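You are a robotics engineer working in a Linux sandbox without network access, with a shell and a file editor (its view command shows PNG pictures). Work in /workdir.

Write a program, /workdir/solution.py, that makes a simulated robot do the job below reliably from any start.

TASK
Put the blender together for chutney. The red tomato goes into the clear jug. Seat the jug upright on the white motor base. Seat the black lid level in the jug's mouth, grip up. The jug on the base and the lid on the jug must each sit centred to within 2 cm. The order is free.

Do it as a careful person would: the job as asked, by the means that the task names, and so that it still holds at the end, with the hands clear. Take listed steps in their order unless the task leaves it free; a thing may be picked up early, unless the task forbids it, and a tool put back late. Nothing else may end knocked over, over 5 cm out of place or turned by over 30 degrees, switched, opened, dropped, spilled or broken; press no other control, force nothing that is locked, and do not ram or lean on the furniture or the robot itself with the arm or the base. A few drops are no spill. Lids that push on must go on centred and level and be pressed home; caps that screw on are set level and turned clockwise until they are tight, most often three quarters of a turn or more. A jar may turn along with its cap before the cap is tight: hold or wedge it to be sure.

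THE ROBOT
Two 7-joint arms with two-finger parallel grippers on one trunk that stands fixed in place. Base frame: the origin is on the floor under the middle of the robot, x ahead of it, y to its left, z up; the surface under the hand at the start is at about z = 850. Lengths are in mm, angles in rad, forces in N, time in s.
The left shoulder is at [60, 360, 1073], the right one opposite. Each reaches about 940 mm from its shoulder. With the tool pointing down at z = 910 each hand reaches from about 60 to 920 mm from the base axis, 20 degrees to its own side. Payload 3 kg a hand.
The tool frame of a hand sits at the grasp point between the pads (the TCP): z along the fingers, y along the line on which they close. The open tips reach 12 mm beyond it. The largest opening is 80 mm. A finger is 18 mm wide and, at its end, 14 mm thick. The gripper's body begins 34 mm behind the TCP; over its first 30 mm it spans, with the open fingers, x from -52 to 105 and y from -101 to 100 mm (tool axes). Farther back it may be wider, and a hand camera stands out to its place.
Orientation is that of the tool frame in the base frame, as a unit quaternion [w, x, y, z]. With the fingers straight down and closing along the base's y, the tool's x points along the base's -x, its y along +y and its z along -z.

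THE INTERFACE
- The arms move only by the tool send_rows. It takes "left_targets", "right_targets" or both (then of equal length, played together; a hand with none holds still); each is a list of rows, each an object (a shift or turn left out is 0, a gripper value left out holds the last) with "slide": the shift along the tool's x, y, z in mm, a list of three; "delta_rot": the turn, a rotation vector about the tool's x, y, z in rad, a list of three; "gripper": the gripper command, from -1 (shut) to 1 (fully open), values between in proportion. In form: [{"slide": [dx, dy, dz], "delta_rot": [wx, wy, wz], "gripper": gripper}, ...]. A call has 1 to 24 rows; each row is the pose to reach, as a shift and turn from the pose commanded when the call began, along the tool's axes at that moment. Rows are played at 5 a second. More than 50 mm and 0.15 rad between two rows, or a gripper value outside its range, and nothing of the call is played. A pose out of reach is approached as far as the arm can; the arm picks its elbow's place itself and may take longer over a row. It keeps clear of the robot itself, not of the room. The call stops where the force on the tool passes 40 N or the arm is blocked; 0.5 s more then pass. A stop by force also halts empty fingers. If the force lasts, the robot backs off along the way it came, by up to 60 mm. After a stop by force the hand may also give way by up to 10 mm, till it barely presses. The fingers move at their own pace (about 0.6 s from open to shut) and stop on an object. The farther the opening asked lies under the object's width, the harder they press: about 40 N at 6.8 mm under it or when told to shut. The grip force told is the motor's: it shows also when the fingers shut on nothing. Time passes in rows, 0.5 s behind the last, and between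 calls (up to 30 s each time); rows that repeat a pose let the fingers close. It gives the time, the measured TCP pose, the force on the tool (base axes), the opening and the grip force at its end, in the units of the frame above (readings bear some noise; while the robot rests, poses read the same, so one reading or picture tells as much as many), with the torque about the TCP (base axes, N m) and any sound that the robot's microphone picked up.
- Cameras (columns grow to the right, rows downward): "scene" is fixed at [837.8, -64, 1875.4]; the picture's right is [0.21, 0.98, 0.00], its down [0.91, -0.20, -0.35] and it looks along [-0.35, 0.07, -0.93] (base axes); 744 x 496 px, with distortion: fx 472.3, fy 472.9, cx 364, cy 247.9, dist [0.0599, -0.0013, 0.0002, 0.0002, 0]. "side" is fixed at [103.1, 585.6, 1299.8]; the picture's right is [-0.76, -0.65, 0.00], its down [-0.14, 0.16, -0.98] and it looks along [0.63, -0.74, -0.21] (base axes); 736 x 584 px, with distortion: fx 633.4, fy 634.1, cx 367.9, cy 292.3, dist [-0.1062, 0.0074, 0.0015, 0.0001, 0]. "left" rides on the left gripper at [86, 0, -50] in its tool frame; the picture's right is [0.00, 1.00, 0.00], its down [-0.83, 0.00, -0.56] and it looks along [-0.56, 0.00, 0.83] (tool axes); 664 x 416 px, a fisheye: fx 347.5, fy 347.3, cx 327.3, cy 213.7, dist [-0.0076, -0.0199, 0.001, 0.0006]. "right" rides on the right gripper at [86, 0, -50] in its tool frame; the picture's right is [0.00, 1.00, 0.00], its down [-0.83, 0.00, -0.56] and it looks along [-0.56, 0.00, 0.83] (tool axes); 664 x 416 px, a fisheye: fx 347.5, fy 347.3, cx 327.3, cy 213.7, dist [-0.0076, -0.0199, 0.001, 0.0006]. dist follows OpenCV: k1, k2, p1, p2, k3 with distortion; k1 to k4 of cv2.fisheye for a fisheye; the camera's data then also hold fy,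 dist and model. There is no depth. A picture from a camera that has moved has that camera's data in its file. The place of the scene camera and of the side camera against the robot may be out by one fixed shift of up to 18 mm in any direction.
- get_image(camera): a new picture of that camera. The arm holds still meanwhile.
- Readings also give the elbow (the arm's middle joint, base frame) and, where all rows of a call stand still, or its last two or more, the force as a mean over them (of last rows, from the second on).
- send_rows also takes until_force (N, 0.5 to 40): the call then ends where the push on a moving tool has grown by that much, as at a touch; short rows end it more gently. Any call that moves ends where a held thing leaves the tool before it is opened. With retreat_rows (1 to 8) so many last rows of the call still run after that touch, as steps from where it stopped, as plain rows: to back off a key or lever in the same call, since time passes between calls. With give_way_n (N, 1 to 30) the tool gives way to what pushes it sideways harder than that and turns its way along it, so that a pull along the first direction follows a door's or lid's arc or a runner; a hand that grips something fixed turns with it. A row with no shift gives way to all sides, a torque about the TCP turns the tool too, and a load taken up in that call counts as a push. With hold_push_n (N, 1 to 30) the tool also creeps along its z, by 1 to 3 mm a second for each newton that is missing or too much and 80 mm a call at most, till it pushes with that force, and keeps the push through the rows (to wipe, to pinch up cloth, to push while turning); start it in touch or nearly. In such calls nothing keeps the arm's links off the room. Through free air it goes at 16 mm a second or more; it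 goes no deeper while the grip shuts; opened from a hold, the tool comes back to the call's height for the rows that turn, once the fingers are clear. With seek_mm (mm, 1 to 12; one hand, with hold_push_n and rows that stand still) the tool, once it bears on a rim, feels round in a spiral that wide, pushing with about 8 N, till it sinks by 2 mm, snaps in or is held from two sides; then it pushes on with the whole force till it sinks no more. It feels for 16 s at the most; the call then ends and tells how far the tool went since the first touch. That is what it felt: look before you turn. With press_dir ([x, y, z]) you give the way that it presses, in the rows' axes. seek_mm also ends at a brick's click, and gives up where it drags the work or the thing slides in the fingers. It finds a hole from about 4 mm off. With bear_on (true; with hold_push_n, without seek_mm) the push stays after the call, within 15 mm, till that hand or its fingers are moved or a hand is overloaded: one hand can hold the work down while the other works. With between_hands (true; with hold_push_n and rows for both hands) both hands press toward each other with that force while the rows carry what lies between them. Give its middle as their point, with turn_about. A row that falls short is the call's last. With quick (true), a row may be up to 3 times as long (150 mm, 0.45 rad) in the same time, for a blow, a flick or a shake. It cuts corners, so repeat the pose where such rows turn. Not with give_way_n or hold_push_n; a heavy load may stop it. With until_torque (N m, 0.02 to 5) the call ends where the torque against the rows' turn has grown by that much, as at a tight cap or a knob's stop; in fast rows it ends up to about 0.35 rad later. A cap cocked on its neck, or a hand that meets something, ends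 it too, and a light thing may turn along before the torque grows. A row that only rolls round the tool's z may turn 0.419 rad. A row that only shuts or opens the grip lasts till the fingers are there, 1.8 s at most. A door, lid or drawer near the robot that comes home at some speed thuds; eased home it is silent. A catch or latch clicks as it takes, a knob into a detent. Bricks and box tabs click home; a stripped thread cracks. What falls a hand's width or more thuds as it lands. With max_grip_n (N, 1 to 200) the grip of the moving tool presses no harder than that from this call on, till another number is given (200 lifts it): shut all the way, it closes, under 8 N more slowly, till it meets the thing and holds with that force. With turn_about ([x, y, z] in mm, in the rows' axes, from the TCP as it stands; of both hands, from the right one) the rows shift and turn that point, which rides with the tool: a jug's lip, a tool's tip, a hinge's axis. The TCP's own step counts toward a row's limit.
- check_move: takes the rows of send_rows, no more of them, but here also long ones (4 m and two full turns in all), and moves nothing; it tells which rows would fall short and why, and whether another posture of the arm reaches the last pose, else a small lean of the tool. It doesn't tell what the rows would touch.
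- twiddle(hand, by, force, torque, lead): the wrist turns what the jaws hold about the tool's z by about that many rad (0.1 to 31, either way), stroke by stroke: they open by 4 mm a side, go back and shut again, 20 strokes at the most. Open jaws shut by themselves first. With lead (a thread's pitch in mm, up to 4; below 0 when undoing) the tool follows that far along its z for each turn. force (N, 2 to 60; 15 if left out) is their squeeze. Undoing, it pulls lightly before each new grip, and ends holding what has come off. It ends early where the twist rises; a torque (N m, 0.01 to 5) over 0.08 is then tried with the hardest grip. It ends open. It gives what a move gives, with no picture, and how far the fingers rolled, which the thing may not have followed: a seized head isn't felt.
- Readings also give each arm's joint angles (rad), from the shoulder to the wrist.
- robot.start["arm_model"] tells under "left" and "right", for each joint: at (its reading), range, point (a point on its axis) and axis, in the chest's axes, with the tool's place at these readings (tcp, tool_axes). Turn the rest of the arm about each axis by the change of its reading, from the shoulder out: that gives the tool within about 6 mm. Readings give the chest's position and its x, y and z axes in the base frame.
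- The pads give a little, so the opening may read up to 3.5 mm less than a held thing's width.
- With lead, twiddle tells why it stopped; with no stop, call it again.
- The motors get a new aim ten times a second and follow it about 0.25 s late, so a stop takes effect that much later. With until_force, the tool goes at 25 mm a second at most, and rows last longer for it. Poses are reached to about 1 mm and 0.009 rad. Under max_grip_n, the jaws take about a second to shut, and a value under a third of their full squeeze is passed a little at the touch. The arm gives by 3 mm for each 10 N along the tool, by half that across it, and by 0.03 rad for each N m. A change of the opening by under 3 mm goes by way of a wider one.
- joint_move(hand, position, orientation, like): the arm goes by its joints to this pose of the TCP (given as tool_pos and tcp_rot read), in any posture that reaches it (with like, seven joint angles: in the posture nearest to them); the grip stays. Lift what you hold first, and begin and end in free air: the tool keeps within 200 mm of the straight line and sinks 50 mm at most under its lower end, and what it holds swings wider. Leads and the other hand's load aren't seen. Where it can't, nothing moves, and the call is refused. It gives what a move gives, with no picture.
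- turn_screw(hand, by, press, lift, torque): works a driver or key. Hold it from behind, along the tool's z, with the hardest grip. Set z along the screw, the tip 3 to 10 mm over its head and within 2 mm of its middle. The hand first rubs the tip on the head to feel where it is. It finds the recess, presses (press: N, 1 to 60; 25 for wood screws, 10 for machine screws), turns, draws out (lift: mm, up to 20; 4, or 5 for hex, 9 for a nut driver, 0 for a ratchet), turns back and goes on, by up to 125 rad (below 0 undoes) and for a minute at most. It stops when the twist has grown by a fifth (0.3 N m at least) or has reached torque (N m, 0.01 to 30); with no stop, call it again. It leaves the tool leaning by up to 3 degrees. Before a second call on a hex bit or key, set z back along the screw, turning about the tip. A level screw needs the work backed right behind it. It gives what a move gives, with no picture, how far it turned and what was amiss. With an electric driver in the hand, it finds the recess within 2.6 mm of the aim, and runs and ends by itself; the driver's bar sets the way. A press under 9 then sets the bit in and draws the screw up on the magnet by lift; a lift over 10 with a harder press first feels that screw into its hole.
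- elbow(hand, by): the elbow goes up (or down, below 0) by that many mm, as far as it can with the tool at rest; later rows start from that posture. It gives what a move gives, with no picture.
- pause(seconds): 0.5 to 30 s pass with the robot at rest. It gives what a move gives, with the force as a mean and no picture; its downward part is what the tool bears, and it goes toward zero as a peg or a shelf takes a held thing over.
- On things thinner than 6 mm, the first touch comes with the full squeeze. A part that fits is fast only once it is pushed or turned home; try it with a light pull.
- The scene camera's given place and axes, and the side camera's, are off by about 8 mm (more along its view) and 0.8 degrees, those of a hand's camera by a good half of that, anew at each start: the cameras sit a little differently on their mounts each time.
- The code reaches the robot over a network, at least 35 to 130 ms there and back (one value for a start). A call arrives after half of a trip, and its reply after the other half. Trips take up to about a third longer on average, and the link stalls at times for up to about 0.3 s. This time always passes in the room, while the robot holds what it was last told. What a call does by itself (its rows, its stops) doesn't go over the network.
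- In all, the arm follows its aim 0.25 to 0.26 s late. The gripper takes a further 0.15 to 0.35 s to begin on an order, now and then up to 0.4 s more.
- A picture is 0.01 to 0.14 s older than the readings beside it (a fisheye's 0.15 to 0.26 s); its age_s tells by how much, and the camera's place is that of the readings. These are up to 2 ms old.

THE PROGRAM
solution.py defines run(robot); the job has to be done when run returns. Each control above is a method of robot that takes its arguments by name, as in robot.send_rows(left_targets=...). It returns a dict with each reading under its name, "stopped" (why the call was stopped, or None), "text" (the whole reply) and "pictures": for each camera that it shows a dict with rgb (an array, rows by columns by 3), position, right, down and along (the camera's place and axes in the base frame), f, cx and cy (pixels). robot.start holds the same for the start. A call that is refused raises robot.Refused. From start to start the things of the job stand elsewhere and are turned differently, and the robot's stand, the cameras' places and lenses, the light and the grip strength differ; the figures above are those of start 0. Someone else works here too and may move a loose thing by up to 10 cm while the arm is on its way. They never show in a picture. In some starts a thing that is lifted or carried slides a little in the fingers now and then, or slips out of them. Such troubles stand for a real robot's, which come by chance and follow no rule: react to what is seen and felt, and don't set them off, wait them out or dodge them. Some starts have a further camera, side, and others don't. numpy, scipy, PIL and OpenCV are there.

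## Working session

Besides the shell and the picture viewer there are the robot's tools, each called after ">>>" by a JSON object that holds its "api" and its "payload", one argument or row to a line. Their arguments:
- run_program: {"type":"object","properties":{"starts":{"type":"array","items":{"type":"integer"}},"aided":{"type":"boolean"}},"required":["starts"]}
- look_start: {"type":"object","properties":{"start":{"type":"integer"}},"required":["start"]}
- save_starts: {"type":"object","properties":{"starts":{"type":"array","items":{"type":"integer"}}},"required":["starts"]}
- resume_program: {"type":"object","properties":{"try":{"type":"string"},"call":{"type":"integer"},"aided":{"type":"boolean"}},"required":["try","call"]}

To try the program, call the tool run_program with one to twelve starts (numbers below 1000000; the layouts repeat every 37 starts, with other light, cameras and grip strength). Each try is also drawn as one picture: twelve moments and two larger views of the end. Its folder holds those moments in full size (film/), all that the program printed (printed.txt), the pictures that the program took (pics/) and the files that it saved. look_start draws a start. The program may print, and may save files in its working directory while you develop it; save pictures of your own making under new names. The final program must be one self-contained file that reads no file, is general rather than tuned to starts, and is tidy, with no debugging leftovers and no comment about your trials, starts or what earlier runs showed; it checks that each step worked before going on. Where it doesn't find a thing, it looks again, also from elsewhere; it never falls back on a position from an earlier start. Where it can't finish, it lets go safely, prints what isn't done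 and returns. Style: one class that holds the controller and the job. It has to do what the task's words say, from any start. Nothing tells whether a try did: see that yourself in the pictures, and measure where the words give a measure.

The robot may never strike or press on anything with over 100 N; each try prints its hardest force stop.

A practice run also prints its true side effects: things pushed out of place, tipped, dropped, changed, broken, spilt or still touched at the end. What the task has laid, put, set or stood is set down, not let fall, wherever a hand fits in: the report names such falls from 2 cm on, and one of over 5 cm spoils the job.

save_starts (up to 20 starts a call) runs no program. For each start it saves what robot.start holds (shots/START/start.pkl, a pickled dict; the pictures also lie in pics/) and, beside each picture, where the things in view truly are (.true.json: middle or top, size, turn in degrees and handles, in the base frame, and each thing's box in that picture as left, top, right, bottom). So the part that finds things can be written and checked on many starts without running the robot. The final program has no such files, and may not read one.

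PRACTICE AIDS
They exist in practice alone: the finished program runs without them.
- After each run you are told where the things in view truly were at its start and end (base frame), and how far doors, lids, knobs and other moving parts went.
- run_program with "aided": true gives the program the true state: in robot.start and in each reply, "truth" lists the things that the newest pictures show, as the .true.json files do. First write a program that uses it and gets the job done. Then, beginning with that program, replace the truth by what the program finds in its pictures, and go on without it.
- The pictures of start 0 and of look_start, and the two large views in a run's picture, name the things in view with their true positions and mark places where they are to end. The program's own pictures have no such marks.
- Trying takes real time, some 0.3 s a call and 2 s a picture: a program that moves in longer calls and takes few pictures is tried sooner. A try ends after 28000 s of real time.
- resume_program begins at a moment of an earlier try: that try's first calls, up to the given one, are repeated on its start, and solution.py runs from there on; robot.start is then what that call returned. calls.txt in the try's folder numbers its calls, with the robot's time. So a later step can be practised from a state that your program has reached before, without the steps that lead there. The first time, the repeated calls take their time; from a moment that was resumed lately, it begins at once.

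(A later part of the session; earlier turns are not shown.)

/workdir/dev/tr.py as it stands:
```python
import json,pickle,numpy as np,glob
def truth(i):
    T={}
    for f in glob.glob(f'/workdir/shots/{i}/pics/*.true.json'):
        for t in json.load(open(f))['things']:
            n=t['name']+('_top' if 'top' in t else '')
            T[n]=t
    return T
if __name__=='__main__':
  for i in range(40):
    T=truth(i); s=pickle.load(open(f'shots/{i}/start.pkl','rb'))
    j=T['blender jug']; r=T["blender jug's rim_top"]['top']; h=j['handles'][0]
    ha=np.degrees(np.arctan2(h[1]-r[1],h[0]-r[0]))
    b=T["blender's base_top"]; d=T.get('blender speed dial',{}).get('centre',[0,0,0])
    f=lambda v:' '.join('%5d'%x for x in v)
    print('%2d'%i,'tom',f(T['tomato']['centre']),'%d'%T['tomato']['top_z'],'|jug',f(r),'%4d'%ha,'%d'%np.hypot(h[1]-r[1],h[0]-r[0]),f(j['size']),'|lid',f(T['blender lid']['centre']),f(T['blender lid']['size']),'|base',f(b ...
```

View /workdir/viz/a.png

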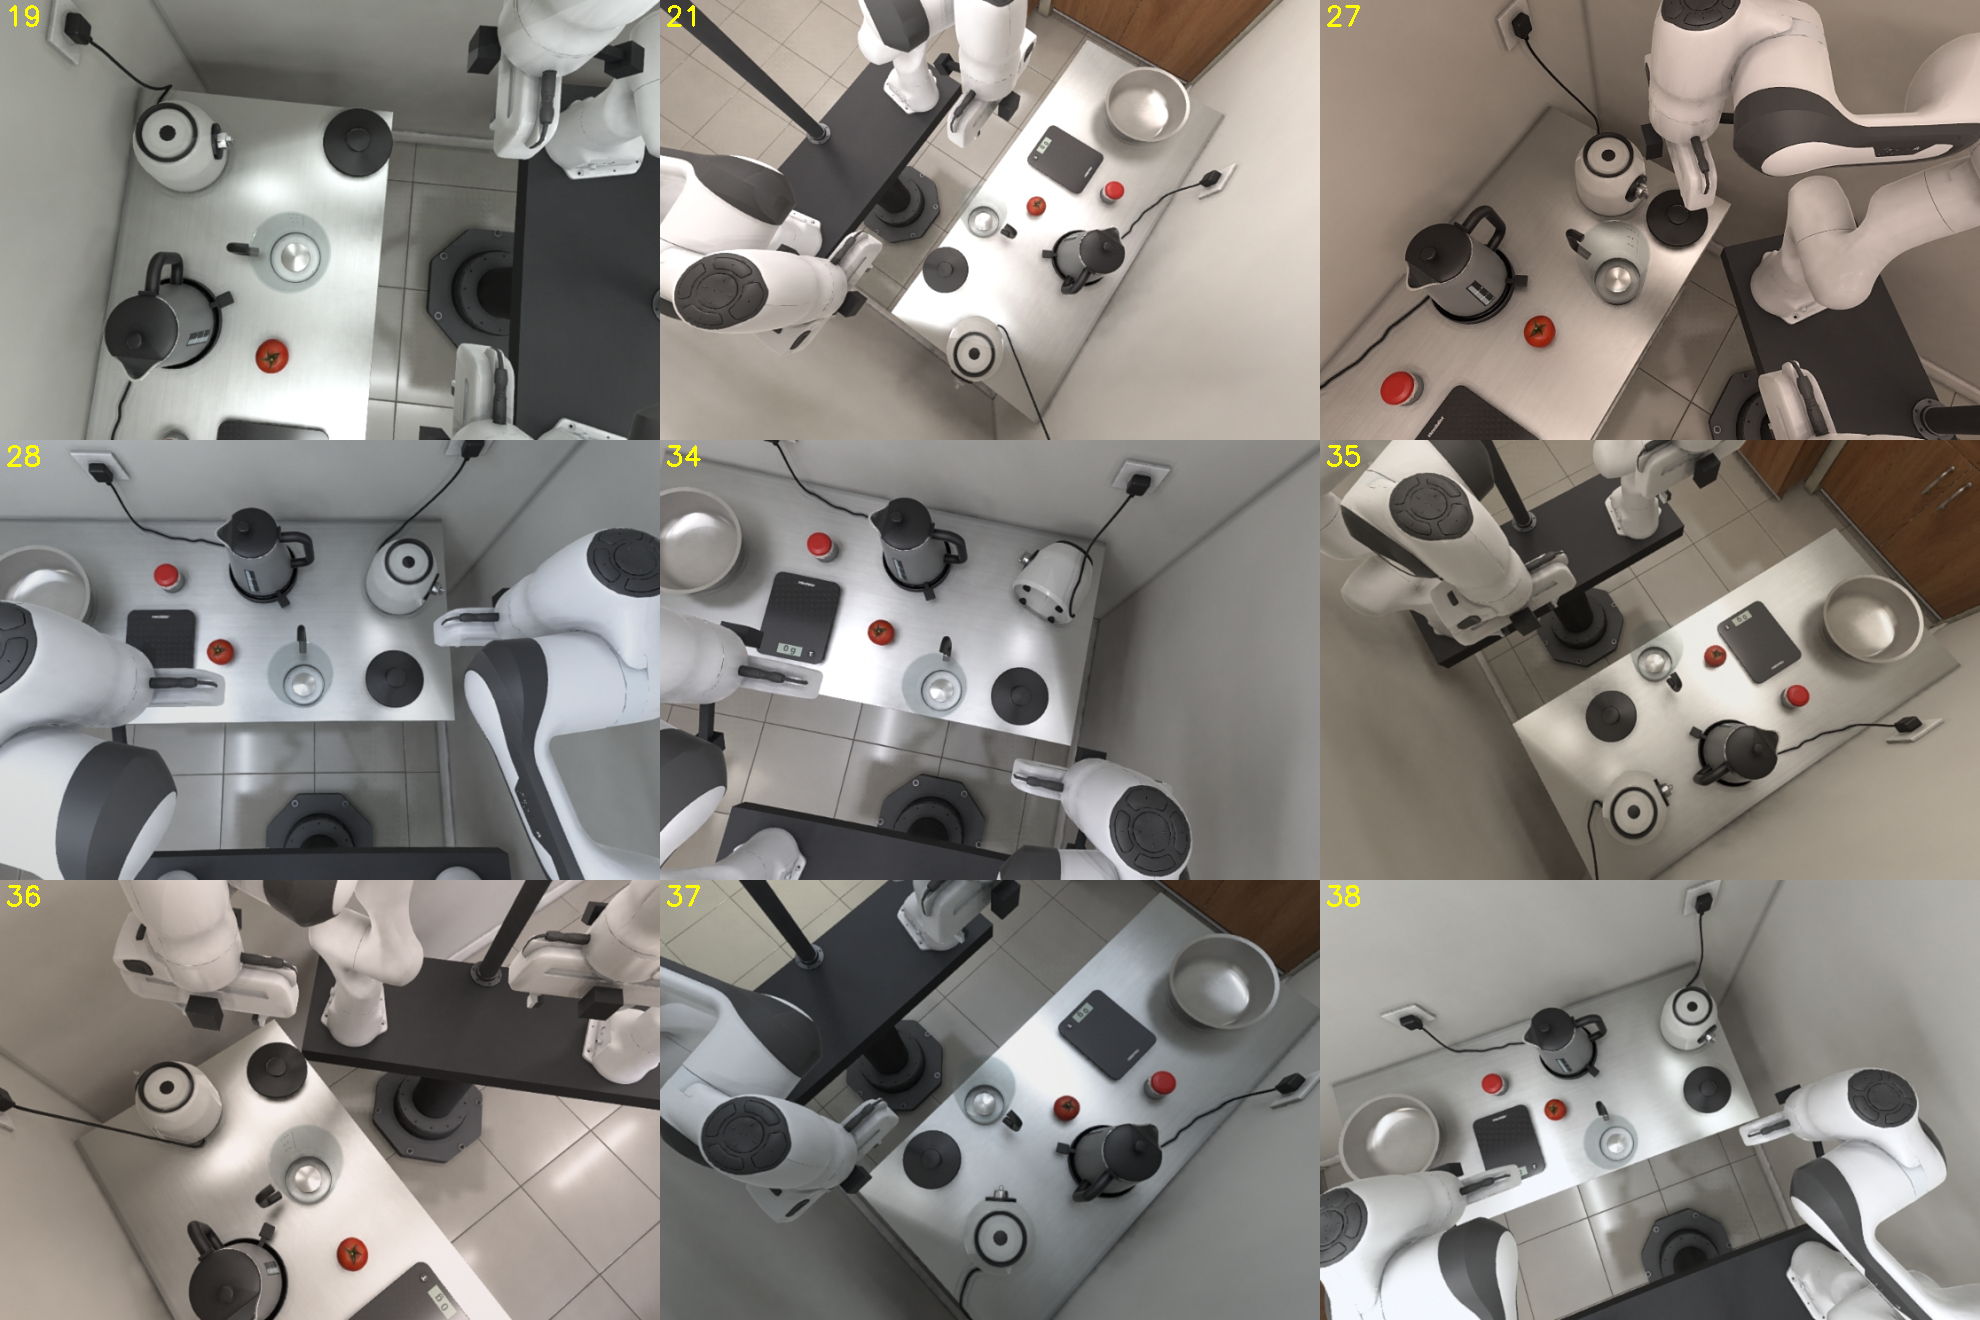

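View /workdir/viz/b.png

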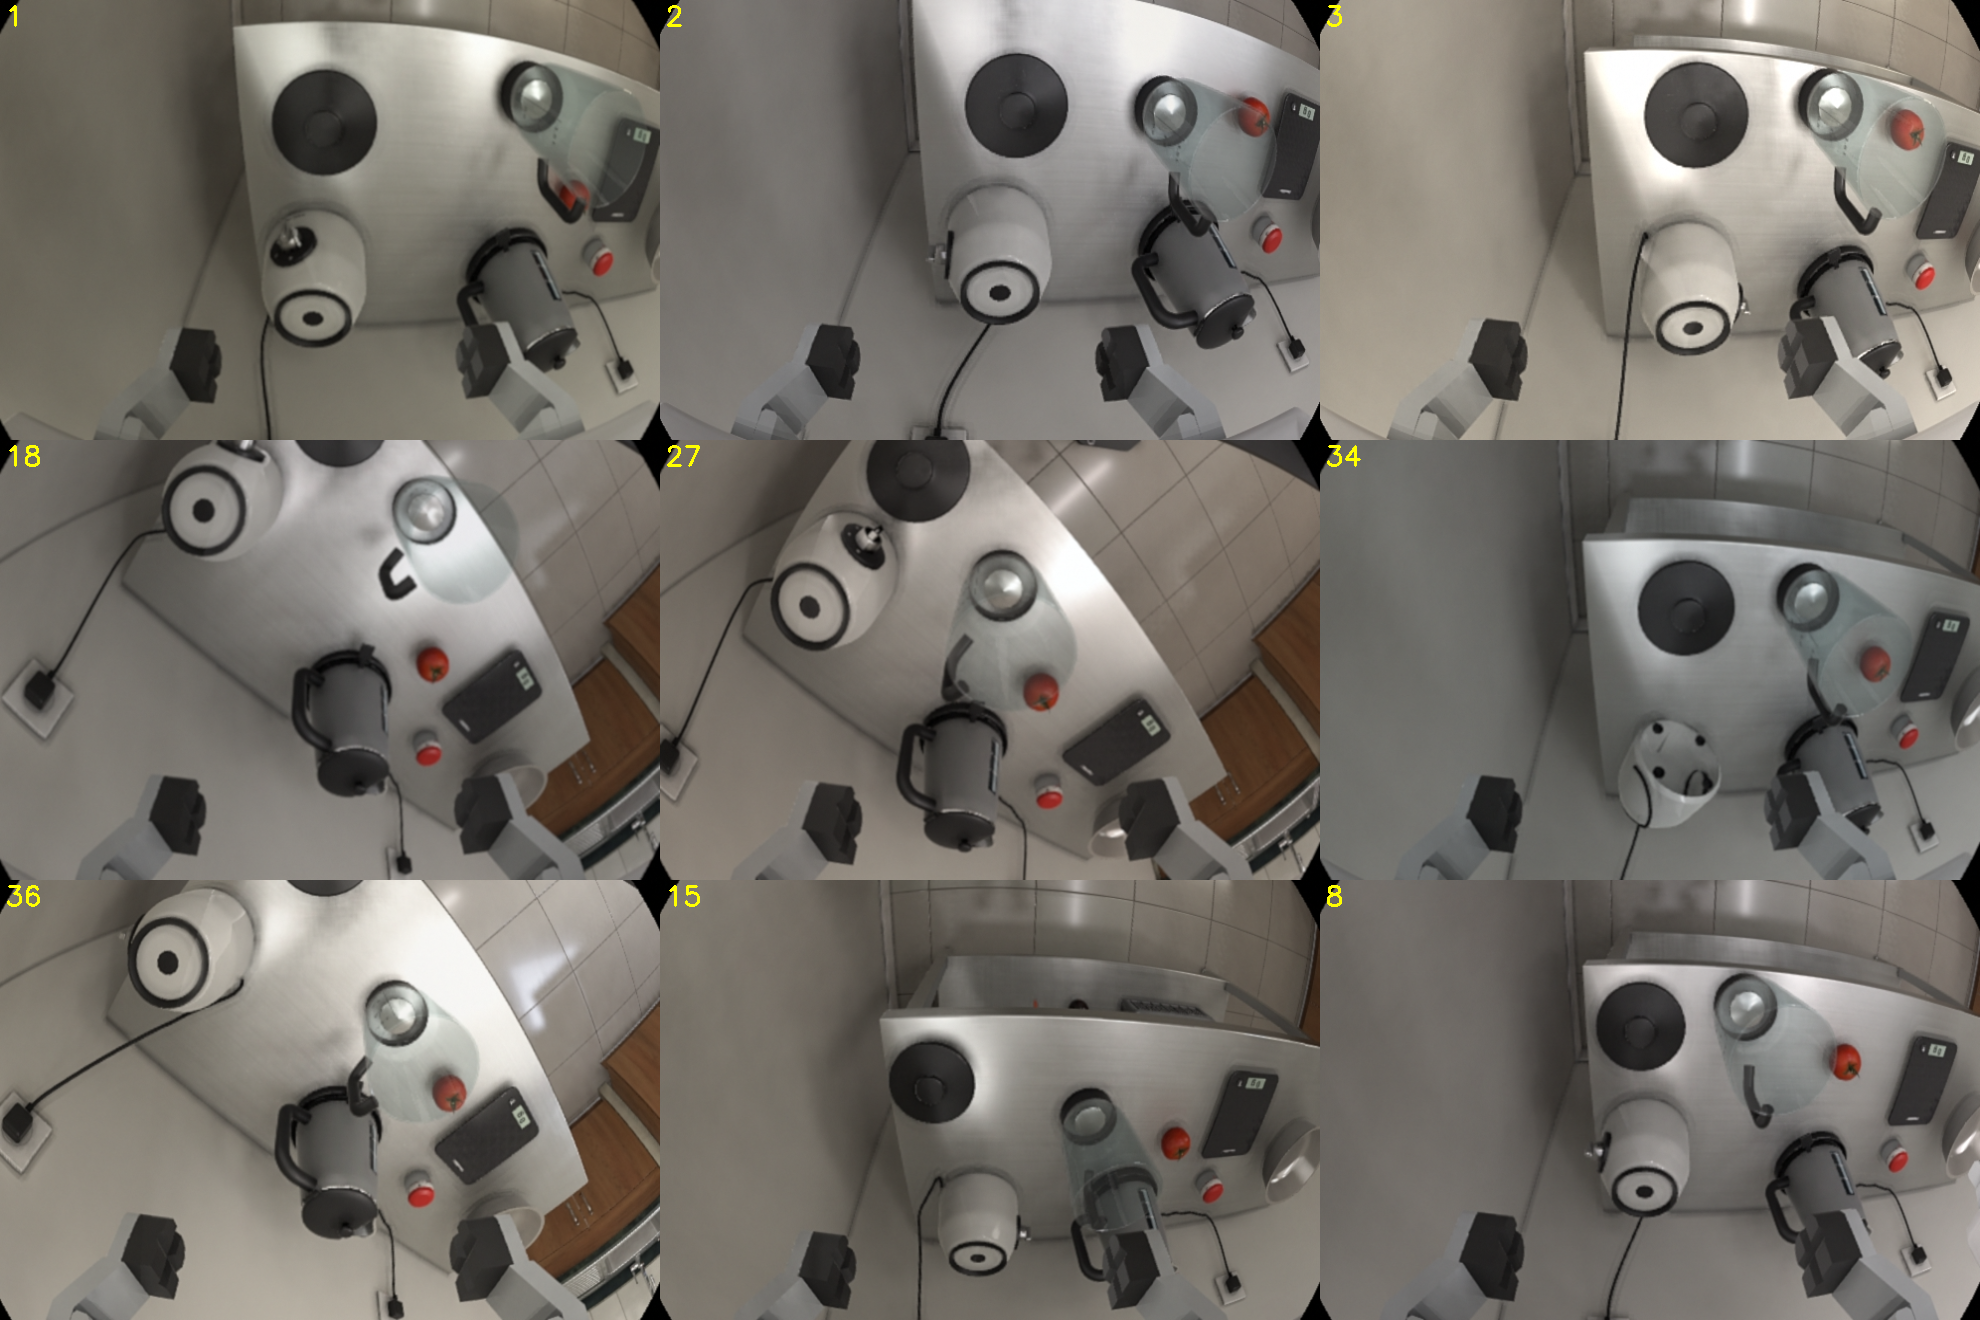

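```bash
cd /workdir; python3 - <<'E'
import sys; sys.path.insert(0,'dev')
from tr import *
for i in [34,71,108,145,18,55,27,64,36,73,3,40]:
    T=truth(i); print(i,T.get("blender's base_top"),T['blender jug']['centre'],T['blender jug']['yaw'],T['tomato']['centre'],T['blender lid']['centre'])
import pickle,cv2
s=pickle.load(open(f'shots/0/start.pkl','rb'))
cv2.imwrite('viz/c.png',cv2.resize(s['pictures']['side']['rgb'][290:540,160:510,::-1],None,fx=3.5,fy=3.5,interpolation=cv2.INTER_CUBIC))
E
```

```text
34 {'name': "blender's base", 'top': [955.0, -253.0, 927.0], 'size': [24.0, 24.0], 'yaw': -113.0} [594.0, 1.0, 953.0] 0.0 [683.0, 183.0, 876.0] [595.0, -197.0, 869.0]
71 None [594.0, 1.0, 953.0] 0.0 [683.0, 183.0, 876.0] [595.0, -197.0, 869.0]
108 None [594.0, 1.0, 953.0] 0.0 [683.0, 183.0, 876.0] [595.0, -197.0, 869.0]
145 None [594.0, 1.0, 953.0] 0.0 [683.0, 183.0, 876.0] [595.0, -197.0, 869.0]
18 {'name': "blender's base", 'top': [393.0, -697.0, 1000.0], 'size': [24.0, 24.0], 'yaw': -28.0} [439.0, -405.0, 953.0] -45.0 [697.0, -339.0, 876.0] [287.0, -525.0, 869.0]
55 {'name': "blender's base", 'top': [393.0, -697.0, 1000.0], 'size': [24.0, 24.0], 'yaw': -28.0} [439.0, -405.0, 953.0] -45.0 [697.0, -339.0, 876.0] [286.0, -525.0, 869.0]
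27 {'name': "blender's base", 'top': [417.0, -677.0, 1000.0], 'size': [24.0, 24.0], 'yaw': -51.0} [472.0, -449.0, 953.0] -45.0 [640.0, -359.0, 876.0] [283.0, -551.0, 869.0]
64 {'name': "blender's base", 'top': [416.0, -677.0, 1000.0], 'size': [24.0, 24.0], 'yaw': -51.0} [472.0, -449.0, 953.0] -45.0 [639.0, -359.0, 876.0] [283.0, -552.0, 869.0]
36 {'name': "blender's base", 'top': [420.0, -721.0, 1000.0], 'size': [24.0, 24.0], 'yaw': 67.0} [557.0, -425.0, 953.0] -45.0 [679.0, -292.0, 876.0] [288.0, -527.0, 869.0]
73 {'name': "blender's base", 'top': [420.0, -721.0, 1000.0], 'size': [24.0, 24.0], 'yaw': 67.0} [557.0, -426.0, 953.0] -45.0 [679.0, -292.0, 876.0] [288.0, -527.0, 869.0]
3 {'name': "blender's base", 'top': [839.0, -195.0, 1000.0], 'size': [24.0, 24.0], 'yaw': -106.0} [575.0, 14.0, 953.0] 0.0 [565.0, 178.0, 876.0] [584.0, -194.0, 869.0]
40 {'name': "blender's base", 'top': [839.0, -195.0, 1000.0], 'size': [24.0, 24.0], 'yaw': -106.0} [575.0, 14.0, 953.0] 0.0 [565.0, 178.0, 876.0] [584.0, -194.0, 869.0]
```

View /workdir/viz/c.png

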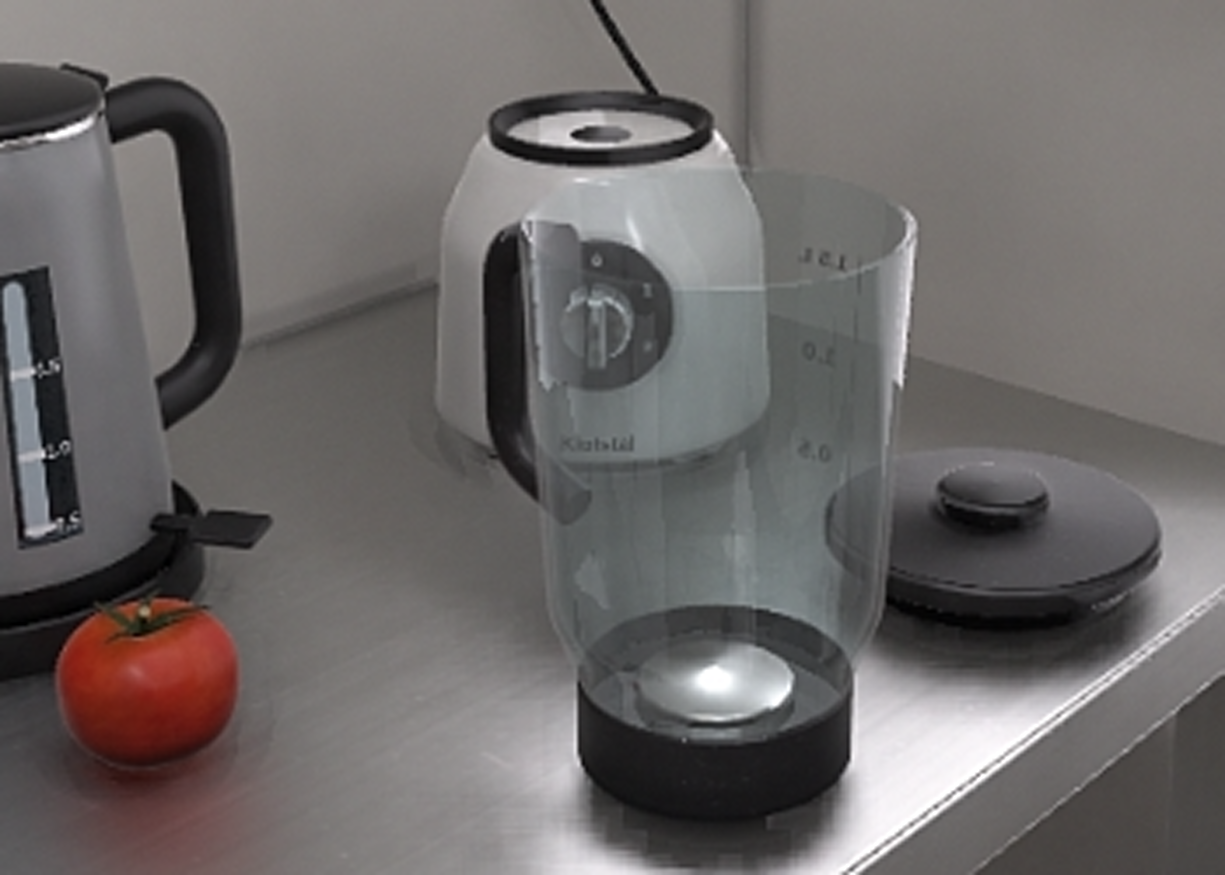

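```bash
cd /workdir; cat > dev/lib.py <<'E'
import numpy as np, cv2, pickle, time
from scipy.spatial.transform import Rotation as Rot
def quat2R(q): return Rot.from_quat([q[1],q[2],q[3],q[0]]).as_matrix()
def R2quat(R):
    q=Rot.from_matrix(R).as_quat(); return [float(q[3]),float(q[0]),float(q[1]),float(q[2])]
def Rz(a): return Rot.from_rotvec([0,0,a]).as_matrix()
def Ry(a): return Rot.from_rotvec([0,a,0]).as_matrix()
def Rx(a): return Rot.from_rotvec([a,0,0]).as_matrix()
DOWN=np.diag([-1.,1,-1])
def tool(yaw,tilt=0.,flip=False):
    R=Rz(yaw)@Ry(-tilt)@DOWN
    return R@Rz(np.pi) if flip else R
class Dev:
    def __init__(s,robot):
        s.r=robot; s.last=robot.start; s.truth={}; s.take(robot.start); s.n=0; s.pics=[]
    def take(s,rep):
        if 'right_tool_pos' in rep: s.last=rep
        for t in rep.get('truth',[]) or []:
            s.truth[t['name']+('_top' if 'top' in t else '')]=t
        return rep
    def pose(s,h): return np.array(s.last[h+'_tool_pos'],float),quat2R(s.last[h+'_tcp_rot'])
    def st(s,h,tag=''):
        l=s.last; print(tag,'t',l['clock'],'pos',l[h+'_tool_pos'],'q',l[h+'_tcp_rot'],'F',l[h+'_contact_force'],'T',l[h+'_ft_torque'],'open',l[h+'_opening'],'gf',l[h+'_grip_force'],'stop',l['stopped'],'J',l[h+'_joint angles'],'elb',l[h+'_elbow'])
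    def move(s,h,p=None,R=None,grip=None,step=40,astep=0.12,about=None,**kw):
        p0,R0=s.pose(h)
        p=p0 if p is None else np.array(p,float); R=R0 if R is None else R
        w=Rot.from_matrix(R0.T@R).as_rotvec()
        n=int(max(1,np.ceil(np.linalg.norm(p-p0)/step),np.ceil(np.linalg.norm(w)/astep)))
        if about is None:
            P=[(p0+(p-p0)*k/n,R0@Rot.from_rotvec(w*k/n).as_matrix()) for k in range(1,n+1)]
        else:
            a=np.array(about,float); c0=p0+R0@a; c1=p+R@a; P=[]
            for k in range(1,n+1):
                Rk=R0@Rot.from_rotvec(w*k/n).as_matrix(); P.append((c0+(c1-c0)*k/n-Rk@a,Rk))
        pc,Rc=p0,R0
        while P:
            m=min(len(P),22); 
            while np.linalg.norm(w)*m/n>3.0: m-=1
            ch,P=P[:m],P[m:]
            rows=[{'slide':(Rc.T@(a-pc)).tolist(),'delta_rot':Rot.from_matrix(Rc.T@b).as_rotvec().tolist()} for a,b in ch]
            if grip is not None:
                for r in rows: r['gripper']=grip
            rep=s.take(s.r.send_rows(**{h+'_targets':rows},**kw))
            if rep['stopped']: print('STOP',rep['stopped']); break
            pc,Rc=ch[-1]
        return rep
    def grip(s,h,g,n=2,**kw):
        return s.take(s.r.send_rows(**{h+'_targets':[{'gripper':g}]*n},**kw))
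    def pic(s,cam,name=None):
        rep=s.take(s.r.get_image(camera=cam)); p=rep['pictures'][cam]
        s.pics.append(dict(name=name,cam=cam,pic=p,truth=rep.get('truth'),read={k:v for k,v in s.last.items() if k not in('pictures','arm_model')}))
        pickle.dump(s.pics,open('pics.pkl','wb'))
        return p
    def pause(s,t=0.6): return s.take(s.r.pause(seconds=t))
def look_R(yaw,pitch):
    """tool rotation whose camera looks along yaw, pitch below horizontal"""
    return tool(yaw,np.pi/2-pitch-np.radians(34.25))
def cam_pose(campos,R): return np.array(campos,float)-R@np.array([86,0,-50.])
E
cat > dev/e1.py <<'E'
def run(robot):
    d=Dev(robot); print([m for m in dir(robot) if not m.startswith('_')]); print(robot.start.get('truth'))
    t=time.time(); rep=d.move('left',[450,400,1350]); print(time.time()-t,list(rep.keys()),list(rep['pictures']),rep['text'])
    J=np.array(d.truth["blender jug's rim_top"]['top']); L=np.array(d.truth['blender lid']['centre']); B=np.array(d.truth["blender's base_top"]['top'])
    t=time.time(); d.pic('scene'); print(time.time()-t); print(d.last['text'])
    # top view over jug
    R=look_R(0,np.radians(90)); d.move('right',cam_pose([J[0],J[1],1300],R),R); d.st('right'); d.pic('right','jugtop')
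    d.move('right',cam_pose([J[0],J[1]-100,1250],R),R); d.st('right'); d.pic('right','jugtop2')
    d.move('right',cam_pose([L[0],L[1],1250],R),R); d.st('right'); d.pic('right','lidtop')
    R=look_R(0,np.radians(55)); d.move('right',cam_pose([B[0]-170,B[1],1220],R),R); d.st('right'); d.pic('right','basetop')
    R=look_R(np.radians(-80),np.radians(25)); d.move('left',cam_pose([630,330,1250],R),R); d.move('left',cam_pose([630,300,1060],R),R); d.st('left'); d.pic('left','jugside'); d.pic('side'); d.pic('scene')
    d.move('left',cam_pose([630,330,1250],R),R)
    print(robot.check_move(right_targets=[{'slide':[-400,0,0]}]))
E
cat dev/lib.py dev/e1.py > solution.py
```

```text
(no output)
```

>>> {"api": "run_program", "payload": {
  "starts": [0],
  "aided": true
}}

```text
start 0: the program ran to its end; ended at 15 s after 17 calls; force stops 0; side effects: none; picture: runs/005_start0/film.png
truly, at the start (base frame, mm): tomato middle [741.0, 168.0, 876.0]; blender jug top [584.0, 28.0, 872.0], turned 0.0 degrees; blender jug middle [609.0, 28.0, 953.0], turned 0.0 degrees; blender's base top [831.0, -173.0, 1000.0], turned -48.0 degrees; blender lid middle [589.0, -165.0, 869.0], turned -33.0 degrees; blender jug's rim top [584.0, 28.0, 1055.0], turned 90.0 degrees; blender drive middle [831.0, -173.0, 996.0], turned to -0.0 degrees (shut 0.0, open 180.0); blender speed dial middle [769.0, -104.0, 935.0], turned to 0.0 degrees (shut 0.0, open 120.0)
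truly, at the end (base frame, mm): tomato middle [741.0, 168.0, 876.0]; blender jug top [584.0, 28.0, 872.0], turned 0.0 degrees; blender jug middle [609.0, 28.0, 953.0], turned 0.0 degrees; blender's base top [831.0, -173.0, 1000.0], turned -48.0 degrees; blender lid middle [589.0, -165.0, 869.0], turned -33.0 degrees; blender jug's rim top [584.0, 28.0, 1055.0], turned 90.0 degrees; blender drive middle [831.0, -173.0, 996.0], turned to -0.0 degrees (shut 0.0, open 180.0); blender speed dial middle [769.0, -104.0, 935.0], turned to 0.0 degrees (shut 0.0, open 120.0); blender middle [831.0, -173.0, 925.0], turned -138.0 degrees; blender cord middle [934.0, -321.0, 971.0]; blender plug middle [1038.0, -320.0, 1160.0], turned -90.0 degrees; kettle lid middle [901.0, 135.0, 1065.0], turned to -0.0 degrees (shut 0.0, open 82.0); kettle switch middle [803.0, 83.0, 888.0], turned to 0.0 degrees (shut 0.0, open 14.0); kitchen scale tare button middle [594.0, 345.0, 869.0], slid to -0.0 (shut 0.0, open 2.0); kettle middle [900.0, 107.0, 964.0], turned -90.0 degrees; kitchen scale middle [680.0, 400.0, 859.0], turned -90.0 degrees
truly, parts that move: blender drive turns from 0 (shut) to 180 (open) degrees: -0 at the start, -0 to -0 on the way, -0 at the end; blender speed dial turns from 0 (shut) to 120 (open) degrees: 0 at the start, 0 to 0 on the way, 0 at the end; kettle lid turns from 0 (shut) to 82 (open) degrees: -0 at the start, -0 to -0 on the way, -0 at the end; kettle switch turns from 0 (shut) to 14 (open) degrees: 0 at the start, 0 to 0 on the way, 0 at the end; kitchen scale tare button slides from 0 (shut) to 2 (open) mm: -0 at the start, -0 to -0 on the way, -0 at the end
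 159.0, 874.0]], 'top_z': 902.0}, {'name': 'blender jug', 'top': [584.0, 28.0, 872.0], 'size': [70.0, 70.0], 'yaw': 0.0}, {'name': 'blender jug', 'centre': [609.0, 28.0, 953.0], 'size': [190.0, 136.0, 205.0], 'yaw': 0.0, 'tilt': 0, 'foot_top_z': [850.0, 1055.0], 'handles': [[692.0, 28.0, 977.0]]}, {'name': "blender's base", 'top': [831.0, -173.0, 1000.0], 'size': [24.0, 24.0], 'yaw': -48.0}, {'name': 'blender lid', 'centre': [589.0, -165.0, 869.0], 'size': [148.0, 144.0, 39.0], 'yaw': -33.0, 'tilt': 0, 'foot_top_z': [850.0, 889.0], 'handles': [[589.0, -165.0, 883.0]]}, {'name': "blender jug's rim", 'top': [584.0, 28.0, 1055.0], 'size': [24.0, 24.0], 'yaw': 90.0}, {'name': 'blender drive', 'centre': [831.0, -173.0, 996.0], 'moves': 'turns', 'axis': [0.0, 0.0, 1.0], 'pivot': [831.0, -173.0, 1001.0], 'now': -0.0, 'shut_open': [0.0, 180.0]}, {'name': 'blender speed dial', 'centre': [769.0, -104.0, 935.0], 'handles': [[770.0, -105.0, 935.0]], 'moves': 'turns', 'axis': [0.67, -0.74, -0.06], 'pivot': [777.0, -113.0, 934.0], 'now': 0.0, 'shut_open': [0.0, 120.0]}, {'name': 'blender', 'centre': [831.0, -173.0, 925.0], 'size': [170.0, 170.0, 150.0], 'yaw': -138.0, 'tilt': 0, 'foot_top_z': [850.0, 1000.0]}, {'name': 'blender cord', 'centre': [934.0, -321.0, 971.0], 'corners': [[860.0, -257.0, 865.0], [861.0, -325.0, 888.0], [1027.0, -320.0, 1130.0], [1027.0, -319.0, 1123.0]], 'top_z': 1130.0}, {'name': 'blender plug', 'centre': [1038.0, -320.0, 1160.0], 'size': [36.0, 40.0, 43.0], 'yaw': -90.0, 'tilt': 90, 'foot_top_z': [1140.0, 1180.0]}, {'name': 'kettle lid', 'centre': [901.0, 135.0, 1065.0], 'handles': [[900.0, 151.0, 1088.0]], 'moves': 'turns', 'axis': [1.0, 0.0, 0.0], 'pivot': [900.0, 76.0, 1065.0], 'now': -0.0, 'shut_open': [0.0, 82.0]}, {'name': 'kettle switch', 'centre': [803.0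, 83.0, 888.0], 'handles': [[799.0, 80.0, 892.0]], 'moves': 'turns', 'axis': [0.5, -0.87, 0.0], 'pivot': [837.0, 102.0, 888.0], 'now': 0.0, 'shut_open': [0.0, 14.0]}, {'name': 'kitchen scale tare button', 'centre': [594.0, 345.0, 869.0], 'handles': [[594.0, 345.0, 871.0]], 'moves': 'slides', 'axis': [0.0, 0.0, -1.0], 'now': -0.0, 'shut_open': [0.0, 2.0]}, {'name': 'kettle', 'centre': [900.0, 107.0, 964.0], 'size': [219.0, 156.0, 196.0], 'yaw': -90.0, 'tilt': 0, 'foot_top_z': [866.0, 1062.0], 'handles': [[900.0, 13.0, 979.0]]}, {'name': 'kitchen scale', 'centre': [680.0, 400.0, 859.0], 'size': [170.0, 220.0, 18.0], 'yaw': -90.0, 'tilt': 0, 'foot_top_z': [850.0, 868.0]}], 'pictures': {}}
```

```bash
cd /workdir; ls -R runs/005_start0 | head -60; cut -c1-900 runs/005_start0/printed.txt; cat runs/005_start0/calls.txt | cut -c1-200; ls
```

```text
runs/005_start0:
calls.txt
film
film.png
pics
pics.pkl
printed.txt
solution.py

runs/005_start0/film:
00_0s.png
01_0s.png
02_2s.png
03_2s.png
04_8s.png
05_8s.png
06_13s.png
07_13s.png
08_13s.png
09_13s.png
10_15s.png
11_15s.png

runs/005_start0/pics:
000_left.json
000_left.png
000_right.json
000_right.png
000_scene.json
000_scene.png
000_side.json
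000_side.png
002_scene.json
002_scene.png
004_right.json
004_right.png
006_right.json
006_right.png
008_right.json
008_right.png
011_right.json
011_right.png
014_left.json
014_left.png
016_side.json
016_side.png
017_scene.json
017_scene.png
['Refused', 'start']
[{'name': 'tomato', 'centre': [741.0, 168.0, 876.0], 'corners': [[754.0, 199.0, 880.0], [711.0, 180.0, 876.0], [732.0, 137.0, 877.0], [773.0, 159.0, 874.0]], 'top_z': 902.0}, {'name': 'blender jug', 'top': [584.0, 28.0, 872.0], 'size': [70.0, 70.0], 'yaw': 0.0}, {'name': 'blender jug', 'centre': [609.0, 28.0, 953.0], 'size': [190.0, 136.0, 205.0], 'yaw': 0.0, 'tilt': 0, 'foot_top_z': [850.0, 1055.0], 'handles': [[692.0, 28.0, 977.0]]}, {'name': "blender's base", 'top': [831.0, -173.0, 1000.0], 'size': [24.0, 24.0], 'yaw': -48.0}, {'name': 'blender lid', 'centre': [589.0, -165.0, 869.0], 'size': [148.0, 144.0, 39.0], 'yaw': -33.0, 'tilt': 0, 'foot_top_z': [850.0, 889.0], 'handles': [[589.0, -165.0, 883.0]]}, {'name': "blender jug's rim", 'top': [584.0, 28.0, 1055.0], 'size': [24.0, 24.0], 'yaw': 90.0}, {'name': 'blender drive', 'centre': [831.0, -173.0, 996.0], 'moves': 'turns', 'axis': [
2.0157053470611572 ['stopped', 'text', 'clock', 'left_tool_pos', 'left_tcp_rot', 'left_contact_force', 'left_ft_torque', 'left_opening', 'left_grip_force', 'left_joint angles', 'left_elbow', 'right_tool_pos', 'right_tcp_rot', 'right_contact_force', 'right_ft_torque', 'right_opening', 'right_grip_force', 'right_joint angles', 'right_elbow', "left joints allow a turn about the tool's z of", 'chest position', 'chest axes', 'truth', 'pictures'] [] clock: 1.6
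left_tool_pos: [446.6, 402.3, 1349.9]
left_tcp_rot: [0.001, 0.001, 1.0, -0.001]
left_contact_force: [0.0, -0.2, -0.1]
left_ft_torque: [0.01, 0.02, -0.01]
left_opening: 80.0
left_grip_force: 0.1
left_joint angles: [0.021, -0.435, -0.091, 1.787, -0.037, 1.785, -0.07]
left_elbow: [3.6, 367.9, 1392.3]
right_tool_pos: [562.1, -247.6, 1297.5]
right_tcp_rot: [0.0, 0.0, 1.0, 0.0]
right_contact_force: [0.0, 0.5, 0.1]
right_ft_torque: [0.01, 0.05, 0.01]
right_opening: 80.0
right_grip_force: 0.1
right_joint angles: [0.108, -0.106, 0.103, 1.607, 0.01, 1.641, 0.213]
right_elbow: [109.4, -346.1, 1394.3]
left joints allow a turn about the tool's z of: [4.887, -2.269]
chest position: [0.2, -0.1, 1073.0]
chest axes: [[1.0, 0.0001, -0.0003], [-0.0001, 1.0, 0.0002], [0.0003, -0.0002, 1.0]]
1.5180213451385498
clock: 1.6
left_tool_pos: [446.6, 402.3, 1349.9]
left_tcp_rot: [0.001, 0.001, 1.0, -0.001]
left_contact_force: [0.0, -0.2, -0.1]
left_ft_torque: [0.01, 0.02, -0.01]
left_opening: 80.0
left_grip_force: 0.1
left_joint angles: [0.021, -0.435, -0.091, 1.787, -0.037, 1.785, -0.07]
left_elbow: [3.6, 367.9, 1392.3]
right_tool_pos: [562.1, -247.6, 1297.5]
right_tcp_rot: [0.0, 0.0, 1.0, 0.0]
right_contact_force: [0.0, 0.5, 0.1]
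right_ft_torque: [0.01, 0.05, 0.01]
right_opening: 80.0
right_grip_force: 0.1
right_joint angles: [0.108, -0.106, 0.103, 1.607, 0.01, 1.641, 0.213]
right_elbow: [109.4, -346.1, 1394.3]
left joints allow a turn about the tool's z of: [4.887, -2.269]
chest position: [0.2, -0.1, 1073.0]
chest axes: [[1.0, 0.0001, -0.0003], [-0.0001, 1.0, 0.0002], [0.0003, -0.0002, 1.0]]
 t 3.8 pos [604.2, -68.1, 1238.0] q [-0.194, 0.0, 0.981, 0.0] F [-0.2, -0.9, -0.5] T [0.04, 0.0, -0.01] open 80.0 gf 0.1 stop None J [0.332, 0.689, 0.229, 0.588, 0.063, 2.215, 0.564] elb [303.7, -259.7, 1264.3]
 t 4.8 pos [610.3, -69.5, 1210.4] q [-0.228, 0.0, 0.974, -0.002] F [0.2, 0.5, 0.0] T [-0.02, 0.0, 0.01] open 80.0 gf 0.1 stop None J [0.323, 0.801, 0.265, 0.476, 0.056, 2.283, 0.576] elb [318.6, -250.5, 1236.3]
 t 6.2 pos [630.6, -163.3, 1161.7] q [-0.294, 0.0, 0.956, 0.002] F [-1.0, 0.8, 0.5] T [-0.05, -0.06, 0.03] open 80.0 gf 0.1 stop None J [0.105, 0.707, 0.319, 0.796, 0.031, 2.218, 0.422] elb [321.5, -307.2, 1262.4]
 t 8.1 pos [747.7, -174.8, 1172.0] q [0.005, 0.0, 1.0, -0.001] F [0.1, 0.2, 0.8] T [0.01, -0.02, 0.0] open 80.0 gf 0.1 stop None J [0.105, 0.574, 0.26, 1.009, -0.145, 1.564, 0.325] elb [293.6, -313.0, 1295.0]
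 t 13.0 pos [649.8, 200.8, 1060.5] q [0.203, 0.62, 0.739, -0.17] F [0.5, 0.4, 0.9] T [0.06, 0.0, 0.02] open 80.0 gf 0.0 stop None J [0.302, 0.131, -0.157, 2.002, 0.67, 0.941, -1.634] elb [179.7, 335.5, 1377.6]
{'stopped': None, 'text': 'right hand would fall short: row 1 (row 1: the arm is stretched; short by 370.0 mm and 0.0 rad; no clear posture reaches the last pose from here)', 'right hand would fall short': 'row 1 (row 1: the arm is stretched; short by 370.0 mm and 0.0 rad; no clear posture reaches the last pose from here)', 'truth': [{'name': 'tomato', 'centre': [741.0, 168.0, 876.0], 'corners': [[754.0, 199.0, 880.0], [711.0, 180.0, 876.0], [732.0, 137.0, 877.0], [773.0, 159.0, 874.0]], 'top_z': 902.0}, {'name': 'blender jug', 'top': [584.0, 28.0, 872.0], 'size': [70.0, 70.0], 'yaw': 0.0}, {'name': 'blender jug', 'centre': [609.0, 28.0, 953.0], 'size': [190.0, 136.0, 205.0], 'yaw': 0.0, 'tilt': 0, 'foot_top_z': [850.0, 1055.0], 'handles': [[692.0, 28.0, 977.0]]}, {'name': "blender's base", 'top': [831.0, -173.0, 1000.0], 'size': [24.0, 24.0], 'yaw': -48.0}, {'name': 'blender lid', 'cent
1 1.6 s send_rows
2 1.7 s get_image
3 3.8 s send_rows
4 3.8 s get_image
5 4.8 s send_rows
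6 4.9 s get_image
7 6.2 s send_rows
8 6.2 s get_image
9 8.1 s send_rows
10 8.2 s get_image
11 11.4 s send_rows
12 13.0 s send_rows
13 13.1 s get_image
14 13.2 s get_image
15 13.3 s get_image
16 15.1 s send_rows
17 15.2 s check_move
dev
pics
runs
shots
solution.py
start0
viz
```

```bash
cd /workdir; cat > dev/mont.py <<'E'
import sys,cv2,numpy as np
out=sys.argv[1]; cols=int(sys.argv[2]); w=int(sys.argv[3])
ims=[cv2.imread(f) for f in sys.argv[4:]]
h=int(w*ims[0].shape[0]/ims[0].shape[1])
r=[]
for f,im in zip(sys.argv[4:],ims):
    im=cv2.resize(im,(w,h),interpolation=cv2.INTER_AREA if im.shape[1]>w else cv2.INTER_CUBIC); cv2.putText(im,f.split('/')[-1][:-4],(4,16),0,0.5,(0,255,255),1); r.append(im)
while len(r)%cols: r.append(r[0]*0)
cv2.imwrite(out,np.vstack([np.hstack(r[k:k+cols]) for k in range(0,len(r),cols)]))
E
P=runs/005_start0/pics; python3 dev/mont.py viz/a.png 2 664 $P/004_right.png $P/006_right.png $P/008_right.png $P/011_right.png $P/014_left.png $P/016_side.png
```

```text
(no output)
```

View /workdir/viz/a.png

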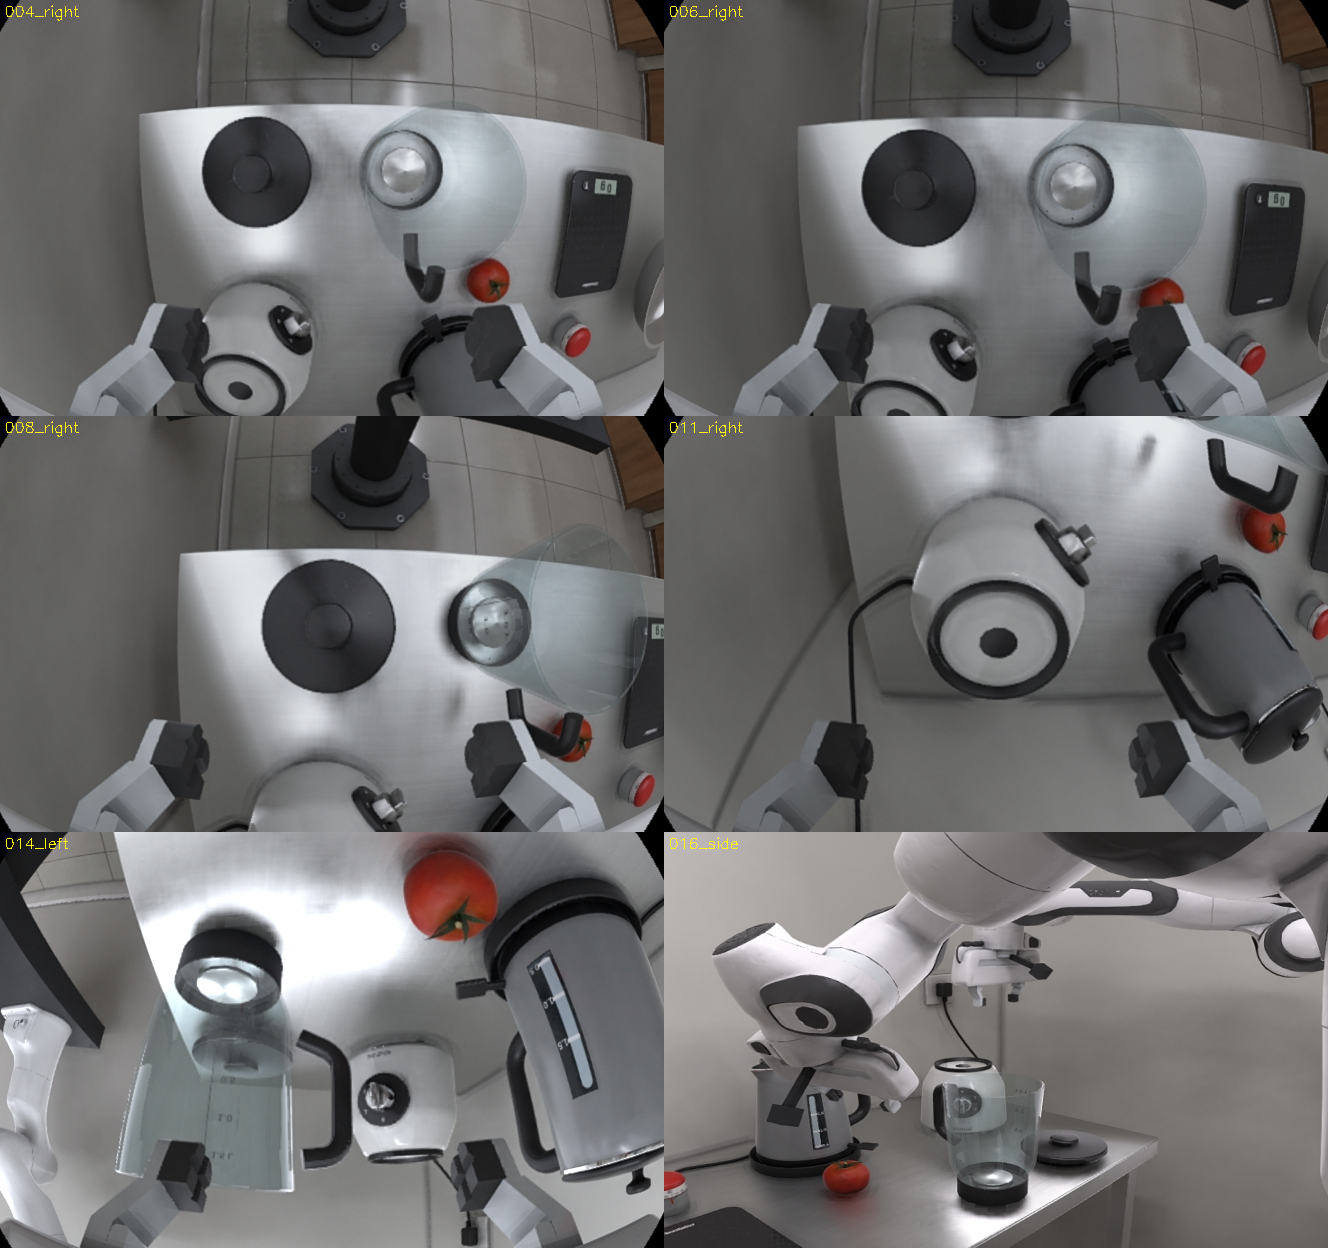

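```bash
cd /workdir; cat > dev/cam.py <<'E'
import numpy as np, cv2
def project(p,X):
    X=np.asarray(X,float); d=X-p['position']
    x=d@p['right']; y=d@p['down']; z=d@p['along']; k=p['dist']
    if p['model']=='fisheye':
        r=np.hypot(x,y)+1e-9; th=np.arctan2(r,z); t2=th*th
        s=th*(1+t2*(k[0]+t2*(k[1]+t2*(k[2]+t2*k[3]))))/r
        u,v=x*s,y*s; u=np.where(th<1.35,u,99)
    else:
        z=np.where(z>1,z,1e-3); a,b=x/z,y/z; r2=np.minimum(a*a+b*b,4); g=1+r2*(k[0]+r2*(k[1]+r2*k[4]))
        u=a*g+2*k[2]*a*b+k[3]*(r2+2*a*a); v=b*g+k[2]*(r2+2*b*b)+2*k[3]*a*b
    return np.stack([p['cx']+p['f']*u,p['cy']+p['fy']*v],-1)
def rect(p,o,ex,ey,xr,yr,res,grid=10):
    xs=np.arange(xr[0],xr[1],res); ys=np.arange(yr[1],yr[0],-res)
    X=np.array(o,float)+xs[None,:,None]*np.array(ex,float)+ys[:,None,None]*np.array(ey,float)
    uv=project(p,X).astype(np.float32)
    im=cv2.remap(p['rgb'],uv[...,0],uv[...,1],cv2.INTER_CUBIC)
    if grid:
        ov=im.copy()
        for g in range(int(np.ceil(xr[0]/grid))*grid,int(xr[1]),grid):
            c=int(round((g-xr[0])/res)); cv2.line(ov,(c,0),(c,9999),(255,255,0) if g%(5*grid) else (255,0,0),1)
            if g%(2*grid)==0: cv2.putText(im,str(g),(c-8,12),0,0.4,(255,0,255),1); cv2.putText(ov,str(g),(c-8,12),0,0.4,(255,0,255),1)
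        for g in range(int(np.ceil(yr[0]/grid))*grid,int(yr[1]),grid):
            c=int(round((yr[1]-g)/res)); cv2.line(ov,(0,c),(9999,c),(255,255,0) if g%(5*grid) else (255,0,0),1)
            if g%(2*grid)==0: cv2.putText(im,str(g),(0,c+4),0,0.4,(255,0,255),1); cv2.putText(ov,str(g),(0,c+4),0,0.4,(255,0,255),1)
        im=cv2.addWeighted(im,0.75,ov,0.25,0)
    return im
def gam(im,g=0.6): return (255*(im/255.)**g).astype(np.uint8)
E
python3 - <<'E'
import sys,pickle; sys.path.insert(0,'dev')
from cam import *
P={q['name']:q['pic'] for q in pickle.load(open('runs/005_start0/pics.pkl','rb'))}
for k,p in P.items(): print(k,p['position'],p['along'],p['age_s'])
a=rect(P['jugside'],[584,28,850],[1,0,0],[0,0,1],(-90,140),(-15,225),0.33)
b=rect(P['basetop'],[831,-173,1000],[0,-1,0],[1,0,0],(-70,70),(-60,60),0.33)
c=rect(P['lidtop'],[589,-165,872],[0,-1,0],[1,0,0],(-90,90),(-90,90),0.33*180/140)
c=c[:a.shape[0]-b.shape[0],:b.shape[1]]
cv2.imwrite('viz/a.png',gam(np.hstack([a,np.vstack([b,c])]),0.8)[...,::-1])
E
```

```text
None [ 837.8  -64.  1875.4] [-0.3471  0.0741 -0.9349] 0.048
jugtop [ 543.8  -67.1 1318. ] [ 2.059e-01  1.000e-04 -9.785e-01] 0.182
jugtop2 [ 555.3  -68.6 1294.4] [ 0.1381 -0.0024 -0.9904] 0.212
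lidtop [ 588.5 -163.9 1251.8] [-0.0012  0.0047 -1.    ] 0.184
basetop [ 661.4 -174.2 1221.6] [ 5.730e-01 -2.000e-04 -8.196e-01] 0.212
jugside [ 633.7  299.2 1059.5] [ 0.1587 -0.8914 -0.4245] 0.239
```

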